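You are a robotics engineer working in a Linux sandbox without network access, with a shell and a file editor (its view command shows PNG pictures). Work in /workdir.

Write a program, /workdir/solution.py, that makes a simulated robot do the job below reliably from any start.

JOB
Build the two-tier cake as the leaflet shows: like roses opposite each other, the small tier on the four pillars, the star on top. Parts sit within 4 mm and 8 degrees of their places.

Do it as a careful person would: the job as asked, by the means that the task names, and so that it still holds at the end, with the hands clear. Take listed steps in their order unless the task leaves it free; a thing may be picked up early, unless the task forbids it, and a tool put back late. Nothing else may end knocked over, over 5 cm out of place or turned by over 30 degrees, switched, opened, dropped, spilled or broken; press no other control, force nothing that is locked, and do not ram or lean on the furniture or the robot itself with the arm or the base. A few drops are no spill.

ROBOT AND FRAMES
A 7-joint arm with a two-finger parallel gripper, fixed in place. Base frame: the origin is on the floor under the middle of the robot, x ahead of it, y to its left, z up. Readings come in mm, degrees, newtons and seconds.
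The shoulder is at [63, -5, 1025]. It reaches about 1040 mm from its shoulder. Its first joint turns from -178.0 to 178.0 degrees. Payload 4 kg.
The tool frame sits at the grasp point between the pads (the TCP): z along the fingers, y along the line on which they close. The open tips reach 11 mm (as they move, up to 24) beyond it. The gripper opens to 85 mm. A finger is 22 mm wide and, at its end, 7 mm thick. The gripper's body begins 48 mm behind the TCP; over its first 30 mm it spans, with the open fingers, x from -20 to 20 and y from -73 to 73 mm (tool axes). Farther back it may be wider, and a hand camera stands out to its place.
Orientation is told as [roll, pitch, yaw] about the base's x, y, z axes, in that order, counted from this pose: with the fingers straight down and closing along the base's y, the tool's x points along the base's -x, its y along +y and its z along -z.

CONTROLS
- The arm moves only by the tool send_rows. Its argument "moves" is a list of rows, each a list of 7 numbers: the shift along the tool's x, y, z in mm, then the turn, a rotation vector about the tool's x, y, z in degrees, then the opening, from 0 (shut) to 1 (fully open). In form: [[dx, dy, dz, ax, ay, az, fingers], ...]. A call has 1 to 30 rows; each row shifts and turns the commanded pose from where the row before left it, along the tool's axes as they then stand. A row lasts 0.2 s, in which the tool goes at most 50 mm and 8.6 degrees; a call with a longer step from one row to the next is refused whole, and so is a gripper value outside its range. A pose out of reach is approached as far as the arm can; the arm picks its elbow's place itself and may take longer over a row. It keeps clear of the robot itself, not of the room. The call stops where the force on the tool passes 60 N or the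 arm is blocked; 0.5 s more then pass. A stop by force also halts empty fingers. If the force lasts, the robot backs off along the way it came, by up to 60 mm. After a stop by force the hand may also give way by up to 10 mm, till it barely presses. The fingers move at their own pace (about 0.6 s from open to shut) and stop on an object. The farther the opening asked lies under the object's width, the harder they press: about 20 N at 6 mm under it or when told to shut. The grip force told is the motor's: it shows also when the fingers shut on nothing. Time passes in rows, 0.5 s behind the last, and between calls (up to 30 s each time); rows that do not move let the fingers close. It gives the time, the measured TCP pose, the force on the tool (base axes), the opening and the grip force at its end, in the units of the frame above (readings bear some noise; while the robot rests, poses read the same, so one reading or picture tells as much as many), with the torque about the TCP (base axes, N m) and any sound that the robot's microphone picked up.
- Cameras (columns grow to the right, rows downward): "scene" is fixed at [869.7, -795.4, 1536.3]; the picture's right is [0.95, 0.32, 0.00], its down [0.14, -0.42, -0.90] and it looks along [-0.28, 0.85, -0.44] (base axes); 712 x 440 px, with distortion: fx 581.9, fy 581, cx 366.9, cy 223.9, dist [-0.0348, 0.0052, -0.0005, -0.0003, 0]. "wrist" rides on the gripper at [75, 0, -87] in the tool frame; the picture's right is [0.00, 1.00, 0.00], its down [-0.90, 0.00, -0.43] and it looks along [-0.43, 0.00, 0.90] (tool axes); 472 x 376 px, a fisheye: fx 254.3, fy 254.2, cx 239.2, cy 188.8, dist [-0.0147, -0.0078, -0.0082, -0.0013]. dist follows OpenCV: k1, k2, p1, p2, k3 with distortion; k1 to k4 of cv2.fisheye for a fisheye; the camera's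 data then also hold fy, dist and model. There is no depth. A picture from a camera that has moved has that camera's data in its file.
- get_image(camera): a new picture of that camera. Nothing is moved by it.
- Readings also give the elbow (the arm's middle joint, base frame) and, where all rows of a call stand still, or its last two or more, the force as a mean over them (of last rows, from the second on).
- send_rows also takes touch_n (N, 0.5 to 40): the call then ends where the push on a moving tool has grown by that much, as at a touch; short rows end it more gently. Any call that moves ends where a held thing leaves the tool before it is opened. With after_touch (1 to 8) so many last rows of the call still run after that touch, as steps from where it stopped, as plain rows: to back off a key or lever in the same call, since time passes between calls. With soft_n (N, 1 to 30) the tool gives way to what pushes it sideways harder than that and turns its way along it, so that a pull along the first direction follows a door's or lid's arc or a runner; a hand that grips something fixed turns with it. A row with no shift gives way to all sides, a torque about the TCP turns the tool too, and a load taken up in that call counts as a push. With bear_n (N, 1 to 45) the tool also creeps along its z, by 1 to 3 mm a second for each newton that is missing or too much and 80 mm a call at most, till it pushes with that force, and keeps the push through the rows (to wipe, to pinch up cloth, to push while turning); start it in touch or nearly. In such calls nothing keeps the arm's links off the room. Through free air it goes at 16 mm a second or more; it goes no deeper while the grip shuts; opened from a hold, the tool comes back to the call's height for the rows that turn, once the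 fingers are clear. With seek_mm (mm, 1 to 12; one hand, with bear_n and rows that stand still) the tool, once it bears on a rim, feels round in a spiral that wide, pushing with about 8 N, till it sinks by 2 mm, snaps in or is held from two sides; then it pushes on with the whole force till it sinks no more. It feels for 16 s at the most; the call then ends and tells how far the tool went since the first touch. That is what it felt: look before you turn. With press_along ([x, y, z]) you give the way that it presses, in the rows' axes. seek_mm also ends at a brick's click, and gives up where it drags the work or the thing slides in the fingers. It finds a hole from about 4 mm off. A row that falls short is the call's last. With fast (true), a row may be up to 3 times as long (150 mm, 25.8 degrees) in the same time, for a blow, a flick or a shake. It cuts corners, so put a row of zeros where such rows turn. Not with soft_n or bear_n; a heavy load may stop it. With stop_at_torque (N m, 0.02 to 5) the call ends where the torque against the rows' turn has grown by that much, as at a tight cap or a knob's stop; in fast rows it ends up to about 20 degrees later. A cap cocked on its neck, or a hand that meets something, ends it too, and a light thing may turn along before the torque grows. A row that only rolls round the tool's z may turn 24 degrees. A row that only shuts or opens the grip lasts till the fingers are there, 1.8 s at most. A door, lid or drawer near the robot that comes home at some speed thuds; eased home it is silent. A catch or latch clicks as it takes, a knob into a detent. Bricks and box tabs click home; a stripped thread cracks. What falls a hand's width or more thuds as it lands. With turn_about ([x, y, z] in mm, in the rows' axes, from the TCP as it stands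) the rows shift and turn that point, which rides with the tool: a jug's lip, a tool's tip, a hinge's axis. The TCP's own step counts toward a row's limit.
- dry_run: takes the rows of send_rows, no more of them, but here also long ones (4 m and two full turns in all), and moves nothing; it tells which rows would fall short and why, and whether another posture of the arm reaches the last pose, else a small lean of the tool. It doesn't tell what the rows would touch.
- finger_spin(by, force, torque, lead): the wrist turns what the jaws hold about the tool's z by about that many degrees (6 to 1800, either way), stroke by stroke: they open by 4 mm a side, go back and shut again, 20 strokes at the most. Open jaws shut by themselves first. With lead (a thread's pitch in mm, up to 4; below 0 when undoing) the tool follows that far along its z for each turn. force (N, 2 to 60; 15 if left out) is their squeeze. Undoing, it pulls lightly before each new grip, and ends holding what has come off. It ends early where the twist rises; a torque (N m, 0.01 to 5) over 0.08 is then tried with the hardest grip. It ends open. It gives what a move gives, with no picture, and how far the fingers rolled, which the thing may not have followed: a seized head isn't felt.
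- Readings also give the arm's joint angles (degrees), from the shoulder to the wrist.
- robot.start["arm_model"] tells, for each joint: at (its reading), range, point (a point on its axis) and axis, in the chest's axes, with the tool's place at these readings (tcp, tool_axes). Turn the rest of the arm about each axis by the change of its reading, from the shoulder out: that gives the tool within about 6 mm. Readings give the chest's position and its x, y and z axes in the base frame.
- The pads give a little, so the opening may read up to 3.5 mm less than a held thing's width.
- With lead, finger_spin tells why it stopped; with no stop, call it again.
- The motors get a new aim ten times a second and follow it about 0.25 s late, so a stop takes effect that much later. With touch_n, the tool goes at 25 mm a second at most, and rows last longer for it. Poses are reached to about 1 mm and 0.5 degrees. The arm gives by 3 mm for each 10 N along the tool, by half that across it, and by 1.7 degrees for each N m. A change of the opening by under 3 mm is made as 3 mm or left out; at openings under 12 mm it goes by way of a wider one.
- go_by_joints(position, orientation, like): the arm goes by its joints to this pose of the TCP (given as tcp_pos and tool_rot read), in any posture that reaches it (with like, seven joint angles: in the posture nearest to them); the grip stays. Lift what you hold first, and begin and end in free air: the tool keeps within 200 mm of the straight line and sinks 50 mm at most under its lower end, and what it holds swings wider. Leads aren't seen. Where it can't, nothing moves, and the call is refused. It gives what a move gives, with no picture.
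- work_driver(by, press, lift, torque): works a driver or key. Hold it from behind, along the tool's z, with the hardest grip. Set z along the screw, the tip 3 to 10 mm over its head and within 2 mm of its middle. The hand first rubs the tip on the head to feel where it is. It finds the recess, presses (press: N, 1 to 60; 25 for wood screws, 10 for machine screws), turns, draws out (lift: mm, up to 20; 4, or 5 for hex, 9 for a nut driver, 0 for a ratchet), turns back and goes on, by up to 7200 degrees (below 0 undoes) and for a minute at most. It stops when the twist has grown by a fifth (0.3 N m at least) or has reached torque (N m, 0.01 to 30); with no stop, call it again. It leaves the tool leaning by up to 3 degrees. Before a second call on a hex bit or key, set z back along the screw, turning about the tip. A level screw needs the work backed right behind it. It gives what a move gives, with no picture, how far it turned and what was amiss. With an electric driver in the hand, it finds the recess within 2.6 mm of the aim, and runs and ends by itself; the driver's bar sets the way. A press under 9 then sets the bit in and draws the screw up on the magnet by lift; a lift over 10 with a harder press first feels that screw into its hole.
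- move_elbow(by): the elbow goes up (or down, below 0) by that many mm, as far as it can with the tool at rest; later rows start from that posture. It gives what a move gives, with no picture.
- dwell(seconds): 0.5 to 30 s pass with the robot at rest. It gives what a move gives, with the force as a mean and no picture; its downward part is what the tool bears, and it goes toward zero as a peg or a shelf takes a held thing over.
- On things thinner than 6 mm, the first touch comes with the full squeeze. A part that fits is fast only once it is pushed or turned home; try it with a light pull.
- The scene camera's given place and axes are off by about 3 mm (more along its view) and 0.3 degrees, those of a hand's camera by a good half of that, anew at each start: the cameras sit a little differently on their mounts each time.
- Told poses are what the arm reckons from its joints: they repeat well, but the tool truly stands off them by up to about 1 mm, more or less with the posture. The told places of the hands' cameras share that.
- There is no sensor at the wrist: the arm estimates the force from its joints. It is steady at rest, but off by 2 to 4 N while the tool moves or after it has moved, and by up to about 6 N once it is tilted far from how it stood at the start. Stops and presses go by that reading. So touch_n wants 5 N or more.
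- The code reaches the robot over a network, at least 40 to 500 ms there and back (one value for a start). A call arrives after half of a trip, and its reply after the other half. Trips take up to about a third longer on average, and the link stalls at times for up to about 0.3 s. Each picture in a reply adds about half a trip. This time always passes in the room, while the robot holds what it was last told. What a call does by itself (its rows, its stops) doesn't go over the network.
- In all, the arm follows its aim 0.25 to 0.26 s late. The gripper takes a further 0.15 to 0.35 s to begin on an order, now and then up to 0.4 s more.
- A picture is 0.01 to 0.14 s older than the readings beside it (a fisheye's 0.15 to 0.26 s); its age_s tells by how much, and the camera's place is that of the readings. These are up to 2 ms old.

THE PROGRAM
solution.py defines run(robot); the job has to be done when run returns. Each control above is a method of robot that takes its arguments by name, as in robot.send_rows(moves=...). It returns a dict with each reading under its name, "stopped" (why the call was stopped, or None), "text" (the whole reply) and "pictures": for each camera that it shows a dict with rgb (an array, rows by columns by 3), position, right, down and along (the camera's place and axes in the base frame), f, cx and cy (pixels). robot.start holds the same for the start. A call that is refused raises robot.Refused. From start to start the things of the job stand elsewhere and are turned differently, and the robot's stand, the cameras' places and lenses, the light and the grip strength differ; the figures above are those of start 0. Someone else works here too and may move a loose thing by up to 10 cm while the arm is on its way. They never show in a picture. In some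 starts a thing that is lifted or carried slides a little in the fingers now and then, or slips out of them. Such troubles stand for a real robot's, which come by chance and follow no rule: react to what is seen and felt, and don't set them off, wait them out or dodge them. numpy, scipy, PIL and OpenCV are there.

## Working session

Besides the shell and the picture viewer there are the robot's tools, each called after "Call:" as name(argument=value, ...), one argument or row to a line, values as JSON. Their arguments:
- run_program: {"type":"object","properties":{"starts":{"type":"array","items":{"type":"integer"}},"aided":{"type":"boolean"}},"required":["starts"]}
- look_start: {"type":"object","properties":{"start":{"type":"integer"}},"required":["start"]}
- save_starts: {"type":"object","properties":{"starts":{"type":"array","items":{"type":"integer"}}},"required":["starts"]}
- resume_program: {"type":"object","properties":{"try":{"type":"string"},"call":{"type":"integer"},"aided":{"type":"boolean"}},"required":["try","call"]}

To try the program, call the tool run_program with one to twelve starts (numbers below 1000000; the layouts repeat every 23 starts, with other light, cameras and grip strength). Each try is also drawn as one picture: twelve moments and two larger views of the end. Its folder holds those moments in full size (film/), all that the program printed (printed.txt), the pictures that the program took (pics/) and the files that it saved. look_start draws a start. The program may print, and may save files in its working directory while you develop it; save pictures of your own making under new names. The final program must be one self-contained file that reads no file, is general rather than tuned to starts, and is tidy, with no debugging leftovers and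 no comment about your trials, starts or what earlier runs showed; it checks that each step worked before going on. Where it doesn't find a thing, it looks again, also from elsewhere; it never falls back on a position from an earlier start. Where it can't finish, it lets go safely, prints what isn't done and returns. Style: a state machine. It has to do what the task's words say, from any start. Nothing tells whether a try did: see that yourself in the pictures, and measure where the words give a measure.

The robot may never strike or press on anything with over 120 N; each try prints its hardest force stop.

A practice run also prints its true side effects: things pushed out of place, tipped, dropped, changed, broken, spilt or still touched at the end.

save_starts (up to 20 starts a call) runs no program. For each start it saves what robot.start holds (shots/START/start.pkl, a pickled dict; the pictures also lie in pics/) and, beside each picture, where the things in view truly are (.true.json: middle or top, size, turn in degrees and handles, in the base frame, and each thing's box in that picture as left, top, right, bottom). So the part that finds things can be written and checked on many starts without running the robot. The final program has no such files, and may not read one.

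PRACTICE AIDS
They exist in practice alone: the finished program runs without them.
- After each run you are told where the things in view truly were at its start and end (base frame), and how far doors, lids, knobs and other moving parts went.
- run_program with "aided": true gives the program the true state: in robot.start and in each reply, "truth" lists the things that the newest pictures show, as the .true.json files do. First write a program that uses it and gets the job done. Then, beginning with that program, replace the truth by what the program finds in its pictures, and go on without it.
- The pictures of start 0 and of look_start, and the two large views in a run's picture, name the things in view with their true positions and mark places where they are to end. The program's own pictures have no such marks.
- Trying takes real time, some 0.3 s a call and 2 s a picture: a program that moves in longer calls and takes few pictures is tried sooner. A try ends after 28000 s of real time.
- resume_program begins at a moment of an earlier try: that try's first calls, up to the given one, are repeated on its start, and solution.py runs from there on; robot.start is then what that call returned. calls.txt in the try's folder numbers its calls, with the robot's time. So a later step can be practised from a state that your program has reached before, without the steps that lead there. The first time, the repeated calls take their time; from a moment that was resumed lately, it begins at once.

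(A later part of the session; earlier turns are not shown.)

View /workdir/runs/067_start88/film.png

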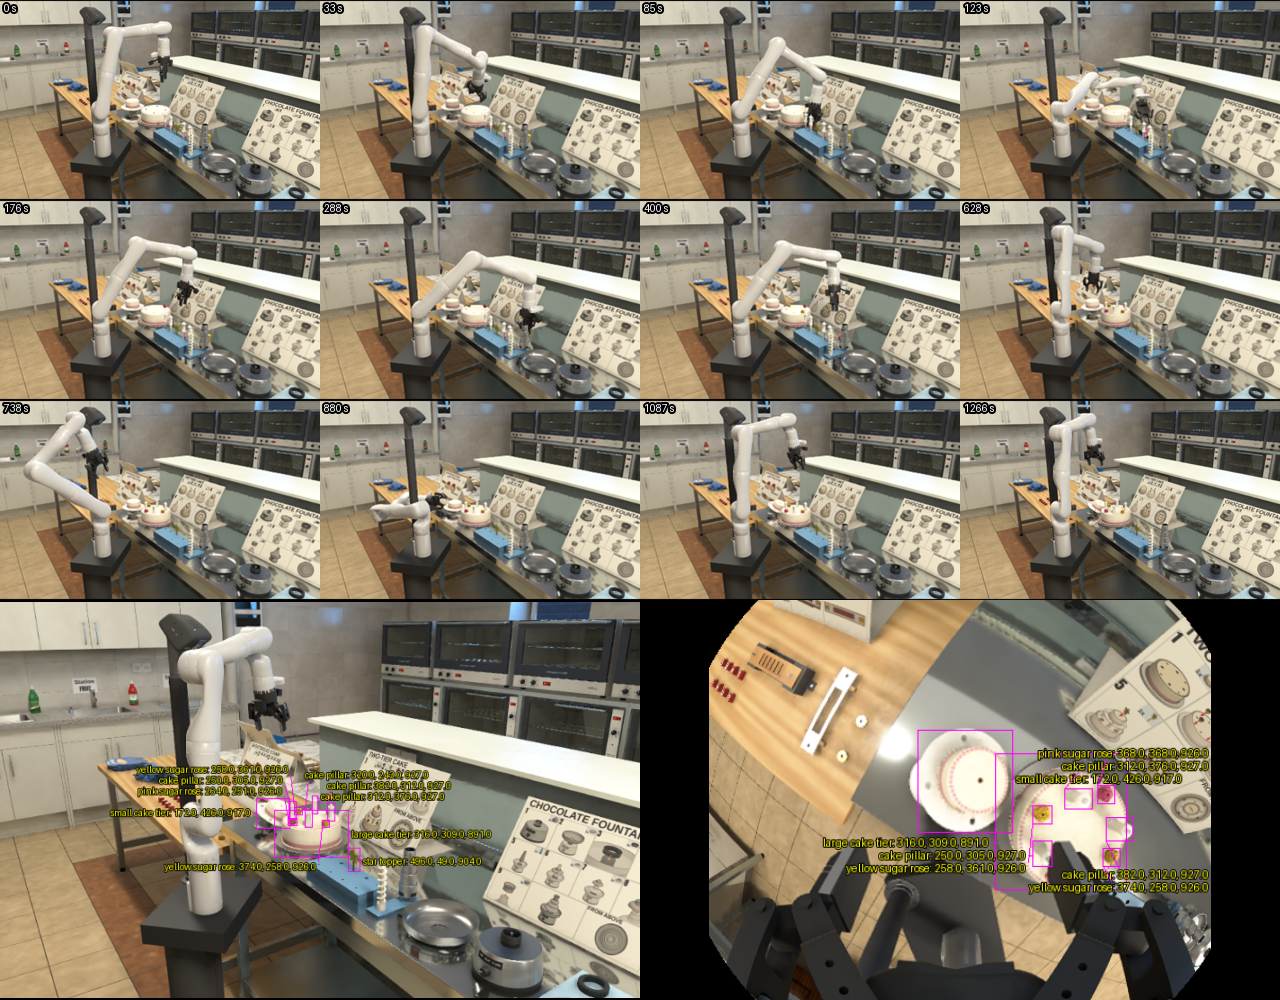

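```bash
cd /workdir && wc -l src/*.py solution.py && cat src/h_job.py
```

```text
   183 src/a_head.py
    82 src/b_cam.py
   207 src/c_model.py
   124 src/d_arm.py
   262 src/e_see.py
   372 src/f_parts.py
   619 src/g_plan.py
   758 src/h_job.py
     2 src/z_run.py
  2593 solution.py
  5202 total
# --------------------------------------------------------------------------------------
# The job
# --------------------------------------------------------------------------------------
State = enum.Enum("State", "SURVEY CHOOSE FIND PICK PUSH LAY INSERT CHECK REACH_TIER LIFT_TIER "
                           "SET_TIER CHECK_TIER NUDGE_TIER CENTRE_TIER RECOVER FINISH DONE")
Step = namedtuple("Step", "name kind colour hole")
Part = namedtuple("Part", "kind colour pose")
Pick = namedtuple("Pick", "cost tool load places")   # places to lay the part, if it is to be laid

# The leaflet's steps. Holes count as in CAKE_HOLES; the star's plane holds the yellow roses.
STEPS = [Step("back pink rose", ROSE, "pink", 1), Step("left yellow rose", ROSE, "yellow", 2),
         Step("right yellow rose", ROSE, "yellow", 0), Step("front pink rose", ROSE, "pink", 3),
         Step("back left pillar", PILLAR, None, 5), Step("back right pillar", PILLAR, None, 4),
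         Step("front left pillar", PILLAR, None, 6), Step("front right pillar", PILLAR, None, 7),
         Step("small tier", TIER, None, None), Step("star", STAR, None, None)]
# Views of the large tier: distance, the hand's tilt, the way it tilts, and its twist.
CAKE_VIEWS = [(220, 15, 0, 0), (240, 15, 0, 80), (240, 15, 0, -80), (230, 42, 0, 0),
              (250, 35, -60, -50), (250, 35, 60, 50)]
GUIDED = {ROSE: 20.0, PILLAR: 48.0, STAR: 28.0}      # how deep a tip goes while it is held
ENTERED = 10.0                                       # from this depth on it is surely in its hole
HOLE_SIZE = {ROSE: ROSE_HOLE, PILLAR: PILLAR_HOLE, STAR: STAR_HOLE}
CLEAR_OUTLINE, FAINT_OUTLINE = 0.3, 0.22
AWKWARD = 9.0                                        # a grip that costs more is a last resort
MOST_TROUBLES, MOST_LAYINGS, MOST_NUDGES = 10, 7, 6  # for one step
MOST_ATTEMPTS = 3                                    # to insert a rose with one hold


class Job:
    def __init__(self, robot):
        self.arm = Arm(robot)
        self.planner = Planner(self.arm)
        self.things = self.planner.things
        self.cake = self.bench = self.tier = self.stand = None
        self.parts = {}                     # the loose parts by name
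        self.names = (f"part {number}" for number in itertools.count())
        self.done = []
        self.hops = []                      # the postures passed on the way round the mast
        self.step = self.target = self.load = self.places = self.lost_at = None
        self.misses = []                    # the openings of the step's grips that have failed
        self.planned_push = self.carry = None
        self.troubles = self.attempts = self.layings = self.nudges = 0

    def run(self):
        state = State.SURVEY
        while state is not State.DONE:
            try:
                state = getattr(self, state.name.lower())()
            except (Trouble, ValueError, self.arm.robot.Refused) as trouble:
                print(f"{self.step.name if self.step else 'survey'}: {trouble}")
                self.troubles += 1
                state = State.FINISH if self.troubles > MOST_TROUBLES + 2 else State.RECOVER

    # ---- looking ------------------------------------------------------------------------
    def look_from(self, eye, target):
        """A view of the target from about there, as a list that is empty if there is none."""
        pose = self.planner.viewpoint(eye, target, self.load)
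        if pose is None or not self.planner.try_travel(pose, self.load):
            return []
        return [self.arm.look()]

    def look_round(self, target, height, radius, count=3):
        """Views of the target from a circle above it; from new sides after each trouble."""
        first = bearing(self.arm.kinematics.outward(target)) + 60 + 50 * self.troubles
        eyes = target + height * Z + radius * heading(first + np.arange(count) * 360 / count)
        return [view for eye in eyes for view in self.look_from(eye, target)]

    def look_over(self, spots):
        """Views from high above these spots of the bench."""
        return [view for spot in self.bench.apply(flat(spots))
                for view in self.look_from(spot + 300 * Z, spot)]

    # ---- what is where ------------------------------------------------------------------
    def on_counter(self, point, slack=0.0):
        x, y, z = self.bench.local(point)
        return (COUNTER_END < x < 440 and COUNTER_FRONT - slack < y < 330
                and abs(z - 62) < 60 + slack)

    def beside_cake(self, point):
        return self.on_counter(point) and self.cake.local(point)[0] < -BOARD_RADIUS - 20

    def at_rest(self, head, slack):
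        """Whether a rose with its head about there would lie on something."""
        gap = min(solid.distance(head) for name in ("counter", "rack", "cake", "fountain kit")
                  for solid in self.things[name])
        return self.on_counter(head, slack) and abs(gap - ROSE_RADIUS) < 8 + slack

    def rose_shows(self, name, view):
        """Whether the rose's colour fills its head's place, as far as nothing hides that."""
        _, colour, pose = self.parts[name]
        points = facing(view, pose.p).apply(np.concatenate([ring(3, 16), ring(7, 16)]))
        points = points[view.sees(points) & self.planner.in_sight(view.eye, points, name)]
        return len(points) < 12 or np.percentile(view.sample(tint(view, colour), points), 35) > 3

    def hole(self, step):
        """The mouth of the hole that the step's part goes into."""
        if step.kind is STAR:
            return self.tier.p + TIER_HEIGHT * Z
        return self.cake.apply(CAKE_HOLES[step.hole])

    def seat(self, step):
        """The pose in which the step's part is to end."""
        if step.kind is TIER:
            return self.cake.shifted((PILLAR_BASE - PILLAR_CAP) * Z)
        return upright(step.kind, self.hole(step) - SEATED[step.kind] * Z, self.cake.R[:, 0])

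    def note(self, part):
        """Enters a loose part, in place of an earlier entry for it."""
        for name, known in list(self.parts.items()):
            if known.kind is part.kind and length(known.pose.p - part.pose.p) < 20:
                self.forget(name)
        name = next(self.names)
        self.parts[name], self.things[name] = part, part.kind.solids(part.pose)
        return name

    def forget(self, name):
        self.parts.pop(name, None)
        self.things.pop(name, None)

    def note_cake(self, cake):
        self.cake, self.things["cake"] = cake, cake_solids(cake)
        for step in self.done:
            if step.hole is not None:
                self.things[step.name] = step.kind.solids(self.seat(step))

    def note_tier(self, tier):
        self.tier, self.things["small tier"] = tier, TIER.solids(tier)

    def note_roses(self, views):
        """Enters the loose roses that the views show, and returns their names."""
        for name, (kind, _, pose) in list(self.parts.items()):
            steep = [view for view in views if angle_between(view.eye - pose.p, Z) < 40
                     and view.sees(pose.p + ring(ROSE_RADIUS, 8)).all()]
            if kind is ROSE and len(steep) > 1 \
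                    and not any(self.rose_shows(name, view) for view in steep):
                self.forget(name)
        seated = [self.seat(step).p for step in self.done if step.kind is ROSE]
        names, floors = [], self.bench.p[2] + np.array([0.0, RACK_HEIGHT, CAKE_HEIGHT])
        for colour in ("pink", "yellow"):
            for head in find_heads(views, colour, self.at_rest):
                if any(length(head - place) < 12 for place in seated):
                    continue
                pose = lying_rose(views, colour, head, floors)
                for standing in in_sockets(ROSE, self.bench):
                    if length(head - standing.p) < 7:
                        pose = standing.shifted((head - standing.p) * [1, 1, 0])
                if pose is not None:
                    names.append(self.note(Part(ROSE, colour, pose)))
        return names

    def candidates(self):
        """The known parts that fit the step: the one that was handled last, then the nearest."""
        names = [name for name, part in self.parts.items()
                 if (part.kind, part.colour) == (self.step.kind, self.step.colour)]
        return sorted(names, key=lambda name: (name != self.target,
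                                               length(self.parts[name].pose.p - self.cake.p)))

    # ---- survey -------------------------------------------------------------------------
    def survey(self):
        """Finds the large tier, calibrates the camera on it and maps the bench."""
        self.things.clear()
        self.parts.clear()
        self.things["mast"] = [Cylinder(np.r_[MAST, 0], Z, MAST_RADIUS, 0, 2000)]
        self.things["counter"] = [Cylinder(np.zeros(3), Z, 3000, 0, COUNTER_HEIGHT + 160)]
        views, cake = self.survey_cake()
        counter = cake.p[2] - CAKE_HEIGHT
        bench = find_rack(views, counter, cake)
        for angle in (-35, -55, 35, 55):
            if bench is None:
                spot = cake.turned(Z, angle, self.arm.kinematics.shoulder).p
                views += self.look_from(spot + 280 * Z, spot)
                bench = find_rack(views, counter, cake)
        if bench is None:
            raise Trouble("the rack is not in sight")
        self.bench = bench
        self.note_cake(nearest_quarter(cake, bench.yaw))
        leaflet = find_leaflet(views, bench, cake)
        if leaflet is None:
            raise Trouble("the leaflet is not in sight")
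        self.things.update(fixtures(bench), leaflet=leaflet_solids(leaflet))

        near = [view for x, y in ((-90, -70), (100, -70), (100, 130), (-90, 130))
                for view in self.look_from(bench.apply([x, y, 310]), bench.apply([x, 0.8 * y, 0]))]
        self.bench = bench = refine_rack(views + near, bench) or bench
        self.things.update(fixtures(bench))
        for kind in (PILLAR, STAR):
            for pose in in_sockets(kind, bench):
                self.note(Part(kind, None, pose))
        self.note_roses(near)
        self.locate_tier(views)
        self.troubles = 0
        return State.CHOOSE

    def survey_cake(self):
        """Views of the large tier from many sides, and its pose."""
        arm, planner, views = self.arm, self.planner, []
        home = planner.home().turned(Z, 15.0 * self.troubles, arm.kinematics.shoulder)
        for angle in (0, 35, -35, 70, -70, 105, -105):
            if planner.try_travel(home.turned(Z, angle, arm.kinematics.shoulder)):
                views.append(arm.look())
                cake = find_cake(views[-1], COUNTER_HEIGHT + CAKE_HEIGHT)
                if cake is not None:
                    break
        else:
            raise Trouble("the large tier is not in sight")
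        outward = arm.kinematics.outward(cake.p)
        for distance, tilt, swing, twist in CAKE_VIEWS:
            way = turn(Z, swing + 10 * self.troubles) @ outward
            rotation = axes(-Z * cos(tilt) + way * sin(tilt), way) @ turn(Z, twist)
            sight = unit(rotation @ arm.camera.R @ [0, -0.2, 1])
            pose = Pose(cake.p - distance * sight - rotation @ arm.camera.p, rotation)
            possible = np.isfinite(planner.costs([[pose]], arm.opening, 5, 6)[0])
            if possible and planner.try_travel(pose):
                views.append(arm.look())
        cake, misfit = calibrate(views, cake)
        if misfit > 1.5:
            raise Trouble("the pictures of the large tier disagree")
        return views, cake

    def locate_tier(self, views):
        """Enters the small tier on its stand, from these views or else from new ones."""
        base, left = self.bench.p[2] + STAND_HEIGHT, self.bench.local(self.cake.p)[0] - 230
        tier = find_tier(views, base, self.bench.yaw, self.beside_cake)
        for spot in itertools.product((left, left - 90), (0, 110)):
            if tier is None:
                views = views + self.look_over([spot])
                tier = find_tier(views, base, self.bench.yaw, self.beside_cake)
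        if tier is None:
            raise Trouble("the small tier is not in sight")
        self.note_tier(tier)
        if self.step is None or not self.troubles or length(tier.p - self.stand.p) > 30:
            self.stand = tier
            self.things["stand"] = [Cylinder(tier.p, Z, STAND_RADIUS + 4, -STAND_HEIGHT, 0)]

    def measure_tier(self):
        self.arm.grip(FULL_OPENING)
        self.locate_tier(self.look_round(self.tier.p + 25 * Z, 210, 40))

    def choose(self):
        """Takes up the leaflet's next step."""
        step = next((step for step in STEPS if step not in self.done), None)
        if step != self.step:
            self.step, self.troubles, self.layings, self.misses = step, 0, 0, []
        if step is None or self.troubles > MOST_TROUBLES or self.layings > MOST_LAYINGS:
            return State.FINISH
        return State.REACH_TIER if step.kind is TIER else State.FIND

    # ---- roses, pillars and star --------------------------------------------------------
    def find(self):
        """Settles on a part for the present step and, if it lies loose, measures its pose."""
        self.arm.grip(FULL_OPENING)
        if self.lost_at is not None:
            place, self.lost_at = np.r_[self.lost_at[:2], self.bench.p[2]], None
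            self.note_roses(self.look_round(place, 300, 90, 4))
        if not self.candidates():
            shift = 35 * (self.troubles % 3)
            self.note_roses(self.look_over(np.array(SEARCH_SPOTS) - shift * (self.troubles > 0)))
        if not self.candidates():
            raise Trouble("no such part is in sight")
        self.target = self.candidates()[0]
        if self.step.kind is ROSE:
            place = self.parts[self.target].pose.p
            views = self.look_round(place, 230, 80)
            self.forget(self.target)
            seen = [name for name in self.note_roses(views) if name in self.candidates()]
            if not seen:
                self.lost_at = place
                raise Trouble("the part is not where it was")
            self.target = min(seen, key=lambda name: length(self.parts[name].pose.p - place))
            if length(self.parts[self.target].pose.p - place) > 40:
                raise Trouble("the part is not where it was")
        return State.PICK

    def plan_pick(self, pose):
        """The Pick for the target in that pose: to insert it, or else to lay it down."""
        planner, name, kind = self.planner, self.target, self.step.kind
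        plan = Pick(*planner.plan_pick(name, pose, TO_INSERT[kind],
                                       lambda load: self.insert_options(load)[1].min()), None)
        if kind in TO_LAY and plan.cost > 3.5 + 1.5 * self.layings:
< truncated lines 291-480 >
...hole(self.step)[2])
        note('score', round(score, 2))
        return part if score > (CLEAR_OUTLINE if len(views) == 1 else FAINT_OUTLINE) else None

    def check(self):
        """Makes sure that the step's part sits in its place; if it sits badly, takes it again."""
        step, seat = self.step, self.seat(self.step)
        self.things[step.name] = step.kind.solids(seat)
        views = [self.arm.look()]
        self.draw_back()
        part = self.seated_part(views, seat)
        note('seated', part and part.p - seat.p)
        if part is None or not sits_well(part, seat):
            views += self.look_round(seat.p, 130, 100)
            part = self.seated_part(views, seat)
            note('seated again', part and part.p - seat.p)
        if part is not None and sits_well(part, seat):
            self.done.append(step)
            return State.CHOOSE
        del self.things[step.name]
        if part is None:
            self.lost_at = seat.p
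            raise Trouble("the part is not in its hole")
        self.target, self.layings = self.note(Part(step.kind, step.colour, part)), self.layings + 1
        return State.FINISH if self.layings > MOST_LAYINGS else State.PICK

    # ---- the small tier -----------------------------------------------------------------
    def take_posture(self, joints):
        """Goes to these joint angles, high in free air: by the joints, or else by rows."""
        arm, kinematics = self.arm, self.carry.kinematics
        if arm.hop(joints):
            return True
        goal = Pose(*kinematics.tools(joints))
        path = self.planner.level_route(kinematics, arm.aim, goal, arm.opening)
        return path is not None and arm.reaches(path) and arm.glide(path, step=25.0, swing=4.0)

    def enter_gate(self, carry):
        """Takes the posture in which the hand lies level for that carry; False if it can't."""
        self.planner.reset_posture(None)
        self.carry = carry
        for joints in ROUND_THE_MAST * carry.kinematics.behind:
            if not self.take_posture(joints):
                return False
            self.hops.append(joints)
        return self.take_posture(carry.gate)

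    def leave_gate(self):
        """Goes back from a level pose, clear of the plate, to the usual posture."""
        arm, planner, carry = self.arm, self.planner, self.carry
        top = Pose(*carry.kinematics.tools(carry.gate))
        if arm.aim.p[2] < top.p[2] - 60 and arm.aim.gap(top)[1] < 120:
            path = planner.level_route(carry.kinematics, arm.aim, top, arm.opening)
            arm.glide(path or line(arm.aim, arm.aim.shifted(150 * Z)), step=25.0, swing=4.0)
        while self.hops:
            self.take_posture(self.hops.pop())
        home = planner.home(self.cake.p)
        arm.jump(home, arm.kinematics.solve(*stacked([home]))[0][0])
        self.carry = None

    def reach_tier(self):
        """Measures the small tier and brings the level hand beside its plate."""
        arm = self.arm
        self.measure_tier()
        postures = [Kinematics(arm.robot.start, 90.0, 0.0, behind) for behind in (False, True)]
        arm.grip(WEDGE_STAGES[0][0])
        carries = self.planner.carries(postures, self.tier, self.seat(self.step))
        for carry in itertools.islice(carries, 6):
            note(carry.wedge, carry.kinematics.behind, round(carry.seat.yaw))
            onward = [carry.wedge.tool(self.tier, *stage) for stage in WEDGE_STAGES[::2]]
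            onward += carry.way_over[::4]
            onward += [carry.wedge.tool(carry.seat, *RELEASE), carry.way_out[0]]
            if (self.enter_gate(carry) and arm.reaches(carry.way_in)
                    and arm.glide(carry.way_in, step=25.0, swing=4.0) and arm.reaches(onward)):
                return State.LIFT_TIER
            self.leave_gate()
        raise Trouble("the plate can not be reached")

    def wedge_stages(self, stages):
        for stage in stages:
            if stage[0] != self.arm.asked:
                self.arm.grip(stage[0])
            self.arm.straight(self.carry.wedge.tool(self.tier, *stage), step=1.5, swing=1.0)

    def wedge_plate(self):
        """Closes the fingers on the tipped plate, and again if they press too little or much."""
        arm = self.arm
        self.wedge_stages(WEDGE_STAGES[1:])
        for tilt in WEDGE_TILT + np.array([0.0, 0.5, 1.0]):
            self.wedge_stages([(WEDGE_STAGES[-1][0], tilt)])
            arm.grip(WEDGE_GAP)
            note('closed', tilt, arm.opening, arm.squeeze)
            if not arm.stopped and LEAST_SQUEEZE < arm.squeeze < MOST_SQUEEZE:
                self.wedge_stages([(WEDGE_GAP, tilt)])
                note('settled', arm.opening, arm.squeeze)
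                if not arm.stopped and LEAST_SQUEEZE < arm.squeeze < MOST_SQUEEZE - 1:
                    return
        squeeze = arm.squeeze
        arm.grip(WEDGE_STAGES[-1][0])
        raise Trouble(f"the fingers press the plate with {squeeze} N")

    def lift_tier(self):
        """Wedges the plate between the fingers and lifts the tier off its stand."""
        arm, carry = self.arm, self.carry
        seen, score = fit_outline([arm.look()], TIER_SHAPE, self.tier, (3, 3, 1.5, 0.3, 0.3, 0.1))
        note('side', seen.p - self.tier.p, round(score, 2))
        if (score < max(0.46 - 0.05 * self.troubles, CLEAR_OUTLINE)
                or length(seen.p - self.tier.p) > 6):
            raise Trouble("the small tier has moved")
        self.tier = Pose(seen.p, self.tier.R)
        entry = carry.wedge.tool(self.tier, *WEDGE_STAGES[0])
        entry = entry.shifted(-1.5 * carry.wedge.way(self.tier))
        if not arm.feel(line(arm.aim, entry, 4.0), 8):
            raise Trouble("the fingers met something")
        self.load = carry.wedge.load()
        self.wedge_plate()
        arm.straight(arm.aim.shifted(TIER_LIFT * Z), step=4.0)
        if arm.squeeze > MOST_SQUEEZE:
            raise Trouble(f"the fingers press the plate with {arm.squeeze} N")
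        expected = self.droop()
        self.measure_hold(arm.look())
        if self.droop() > MOST_DROOP + self.troubles:
            raise Trouble("the small tier hangs too steeply")
        if self.droop() > expected + 3:
            way = self.planner.way_over(carry.kinematics, arm.aim, carry.seat, self.load)
            if way is not None and arm.reaches(way):
                self.carry = carry._replace(way_over=way)
            elif self.droop() > expected + 7:
                raise Trouble("there is no way for the small tier as it hangs")
        return State.SET_TIER

    def droop(self):
        return angle_between(self.arm.aim.times(self.load.hold).axis, Z)

    def measure_hold(self, view):
        """Measures how the tier hangs, counted from the commanded pose."""
        tier, score = fit_outline([view], TIER_SHAPE, self.arm.aim.times(self.load.hold),
                                  (3, 3, 1.5, 4, 4, 0.1), view.tool)
        note('hold', tier.apply(26 * Z), round(angle_between(tier.axis, Z), 1), round(score, 2), self.arm.squeeze, self.arm.opening)
        if score < CLEAR_OUTLINE:
            raise Trouble("the small tier does not hang in the fingers as it should")
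        self.load = self.load._replace(hold=self.arm.aim.inverse().times(tier))

    def set_tier(self):
        """Lowers the plate's far hole over its peg, then tips the plate down onto the others."""
        arm, carry = self.arm, self.carry
        if not arm.glide(carry.way_over, step=12.0, swing=2.0):
            raise Trouble("the arm did not arrive over the pillars")
        for _ in range(2):
            view = arm.look()
            self.measure_hold(view)
            cake, score = fit_outline([view], PILLARS_SHAPE, self.cake, (2, 2, 1.5, 0.1, 0.1, 0.1))
            note('pillars', cake.p - self.cake.p, round(score, 2))
            if score < FAINT_OUTLINE - 0.03 * self.troubles:
                raise Trouble("the pillars do not show under the small tier")
            seat = carry.seat.shifted((cake.p - self.cake.p) * (score > FAINT_OUTLINE))
            tool = perching_tool(seat, self.load.hold, arm.aim)
            arm.straight(tool.shifted(17.0 * Z), step=3.0, swing=1.0)
        self.set_down(seat)
        way_out = carry.way_out[0].p - carry.wedge.tool(carry.seat, *RELEASE).p
        arm.straight(arm.aim.shifted(way_out), step=5.0)
        self.leave_gate()
        return State.CHECK_TIER

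    def set_down(self, seat):
        """Perches the plate's far side, then lowers its near side on the opened lower finger."""
        arm = self.arm
        tool = perching_tool(seat, self.load.hold, arm.aim)
        arm.straight(tool.shifted(3.5 * Z), step=1.5, swing=1.0)
        tier, lower = tool.times(self.load.hold), -np.sign(tool.R[2, 1]) * Y
        borne = tier.local(tool.apply(finger_tip(WEDGE_GAP) * Z + self.load.width / 2 * lower))
        for opening, share in ((15.0, 0.35), (RELEASE[0], 0.0)):
            arm.grip(opening)
            place = perched(seat, unit(Z + share * (tier.axis - Z))).apply(borne * [1, 1, 0])
            fingertip = finger_tip(opening) * Z + opening / 2 * lower
            arm.straight(Pose(place - tool.R @ fingertip, tool.R), step=1.5)
        self.load = None
        self.note_tier(seat)
        arm.straight(arm.aim.shifted(-2.5 * Z))

    def check_tier(self):
        """Makes sure that the plate lies on the pillars' caps."""
        seat = nearest_quarter(self.seat(self.step), self.tier.yaw)
        self.arm.grip(FULL_OPENING)
        views = self.look_round(seat.p + TIER_HEIGHT * Z, 170, 70)
        tier, score = fit_outline(views, TIER_SHAPE, seat.shifted(4 * Z), (4, 4, 5, 4, 4, 0.1))
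        note('seat', tier.p - seat.p, round(angle_between(tier.axis, Z), 1), round(score, 2))
        if score < FAINT_OUTLINE:
            raise Trouble("the small tier does not show on the pillars")
        self.note_tier(tier)
        if (length(tier.p - seat.p) > 3.5 or tier.p[2] > seat.p[2] + 2.2
                or angle_between(tier.axis, Z) > 2.2):
            return State.NUDGE_TIER if self.nudges < MOST_NUDGES else State.FINISH
        self.done.append(self.step)
        return State.CHOOSE

    def push_rim(self, goal, beyond):
        """Pushes the plate's rim in where it stands out from the goal, and that far beyond."""
        arm, offset = self.arm, (self.tier.p - goal.p) * [1, 1, 0]
        way, clear = unit(offset), offset + 14 * unit(offset)
        rim = goal.p + (PLATE_RADIUS + FINGER_WIDTH / 2 - beyond) * way
        ends = [Pose(rim + (finger_tip(0) - 5) * Z, axes(-Z, side * way))
                .turned(np.cross(arm.kinematics.outward(rim), Z), lean, rim)
                for lean in (0, 18) for side in (1, -1)]
        options = [[end.shifted(clear + 70 * Z), end.shifted(clear), end] for end in ends]
        costs = self.planner.costs(options, 0, 3, 10, ignored=["small tier"]) + [0, 0, 3, 3]
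        if np.isinf(costs.min()):
            raise Trouble("the plate's rim can not be reached")
        above, beside, end = options[costs.argmin()]
        arm.grip(0)
        self.planner.travel(above)
        if arm.feel(line(above, beside, 5.0), 8):
            arm.feel(line(beside, end, 1.0), 6)
        arm.follow(line(arm.aim, beside, 5.0) + line(beside, above, 10.0))

    def nudge_tier(self):
        """Pushes the plate along the pillars' pegs, so that its holes find them."""
        self.nudges += 1
        self.push_rim(self.seat(self.step), min(0.6 * self.nudges, 2.0))
        return State.CHECK_TIER

    def centre_tier(self):
        """Pushes the tier back to the middle of its stand, if wedging has squeezed it away."""
        self.measure_tier()
        if length((self.tier.p - self.stand.p)[:2]) > 3:
            self.push_rim(self.stand, 1.0)
            self.note_tier(self.stand)
        return State.CHOOSE

    def put_tier_back(self):
        """Returns the tier to its stand, if it is held, and draws the fingers away from it."""
        arm, carry = self.arm, self.carry
        if self.load is not None:
            here = int(np.argmin([length(pose.p - arm.aim.p) for pose in carry.way_over]))
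            if here > 2:
                arm.glide(carry.way_over[here::-1], step=12.0, swing=2.0)
            self.wedge_stages([(arm.asked, 9.0)] + WEDGE_STAGES[-2::-1])
            self.load = None
        if length(arm.aim.p - carry.way_in[-1].p) < 100:
            arm.straight(carry.way_in[-1], step=5.0)
        self.leave_gate()

    # ---- when a step has not worked -----------------------------------------------------
    def recover(self):
        """Brings the hand back into free air and tells where to begin again."""
        arm = self.arm
        arm.rest()
        if self.step is None:
            return State.SURVEY if self.troubles < 4 else State.FINISH
        if self.step.kind is TIER:
            wedged = self.carry is not None
            if wedged:
                self.put_tier_back()
            if self.tier.p[2] > self.cake.p[2] and self.troubles <= MOST_TROUBLES:
                return State.CHECK_TIER
            if self.tier.p[2] < self.cake.p[2] and wedged:
                return State.CENTRE_TIER
        elif self.load is not None and arm.opening > self.load.width / 2:
            tip = arm.aim.times(self.load.hold).apply(self.load.kind.tip * Z) - self.hole(self.step)
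            if length(tip[:2]) < 50 and tip[2] < HOVER:
                arm.straight(arm.aim.shifted((1.5 * HOVER - tip[2]) * Z), step=8.0)
            if self.places is None and (self.attempts < MOST_ATTEMPTS
                                        or self.load.kind not in TO_LAY):
                return State.INSERT if self.troubles <= MOST_TROUBLES else State.FINISH
            self.places = self.planner.resting_places(self.target, self.load.kind, self.bench)
            return State.LAY
        else:
            if self.load is not None:
                self.lost_at, self.load = arm.aim.apply(self.load.hold.p), None
            if self.planner.gaps([arm.aim], arm.opening)[0] < 20:
                arm.grip(max(arm.asked, arm.opening + SPARE_OPENING))
                self.draw_back()
        return State.CHOOSE

    def finish(self):
        """Lets go of what is held, lifts the hand clear and tells what is not done."""
        arm = self.arm
        try:
            if self.carry is not None:
                self.put_tier_back()
            if self.load is not None:
                arm.straight(arm.aim.shifted((self.bench.p[2] - arm.aim.p[2]) * Z), touch_n=6)
                self.let_go()
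                self.draw_back()
            self.planner.try_travel(self.planner.home())
        except (Trouble, ValueError, arm.robot.Refused) as trouble:
            print(f"clearing the hand: {trouble}")
        missing = [step.name for step in STEPS if step not in self.done]
        print("Not done: " + ", ".join(missing) if missing else "The cake is built.")
        return State.DONE
```

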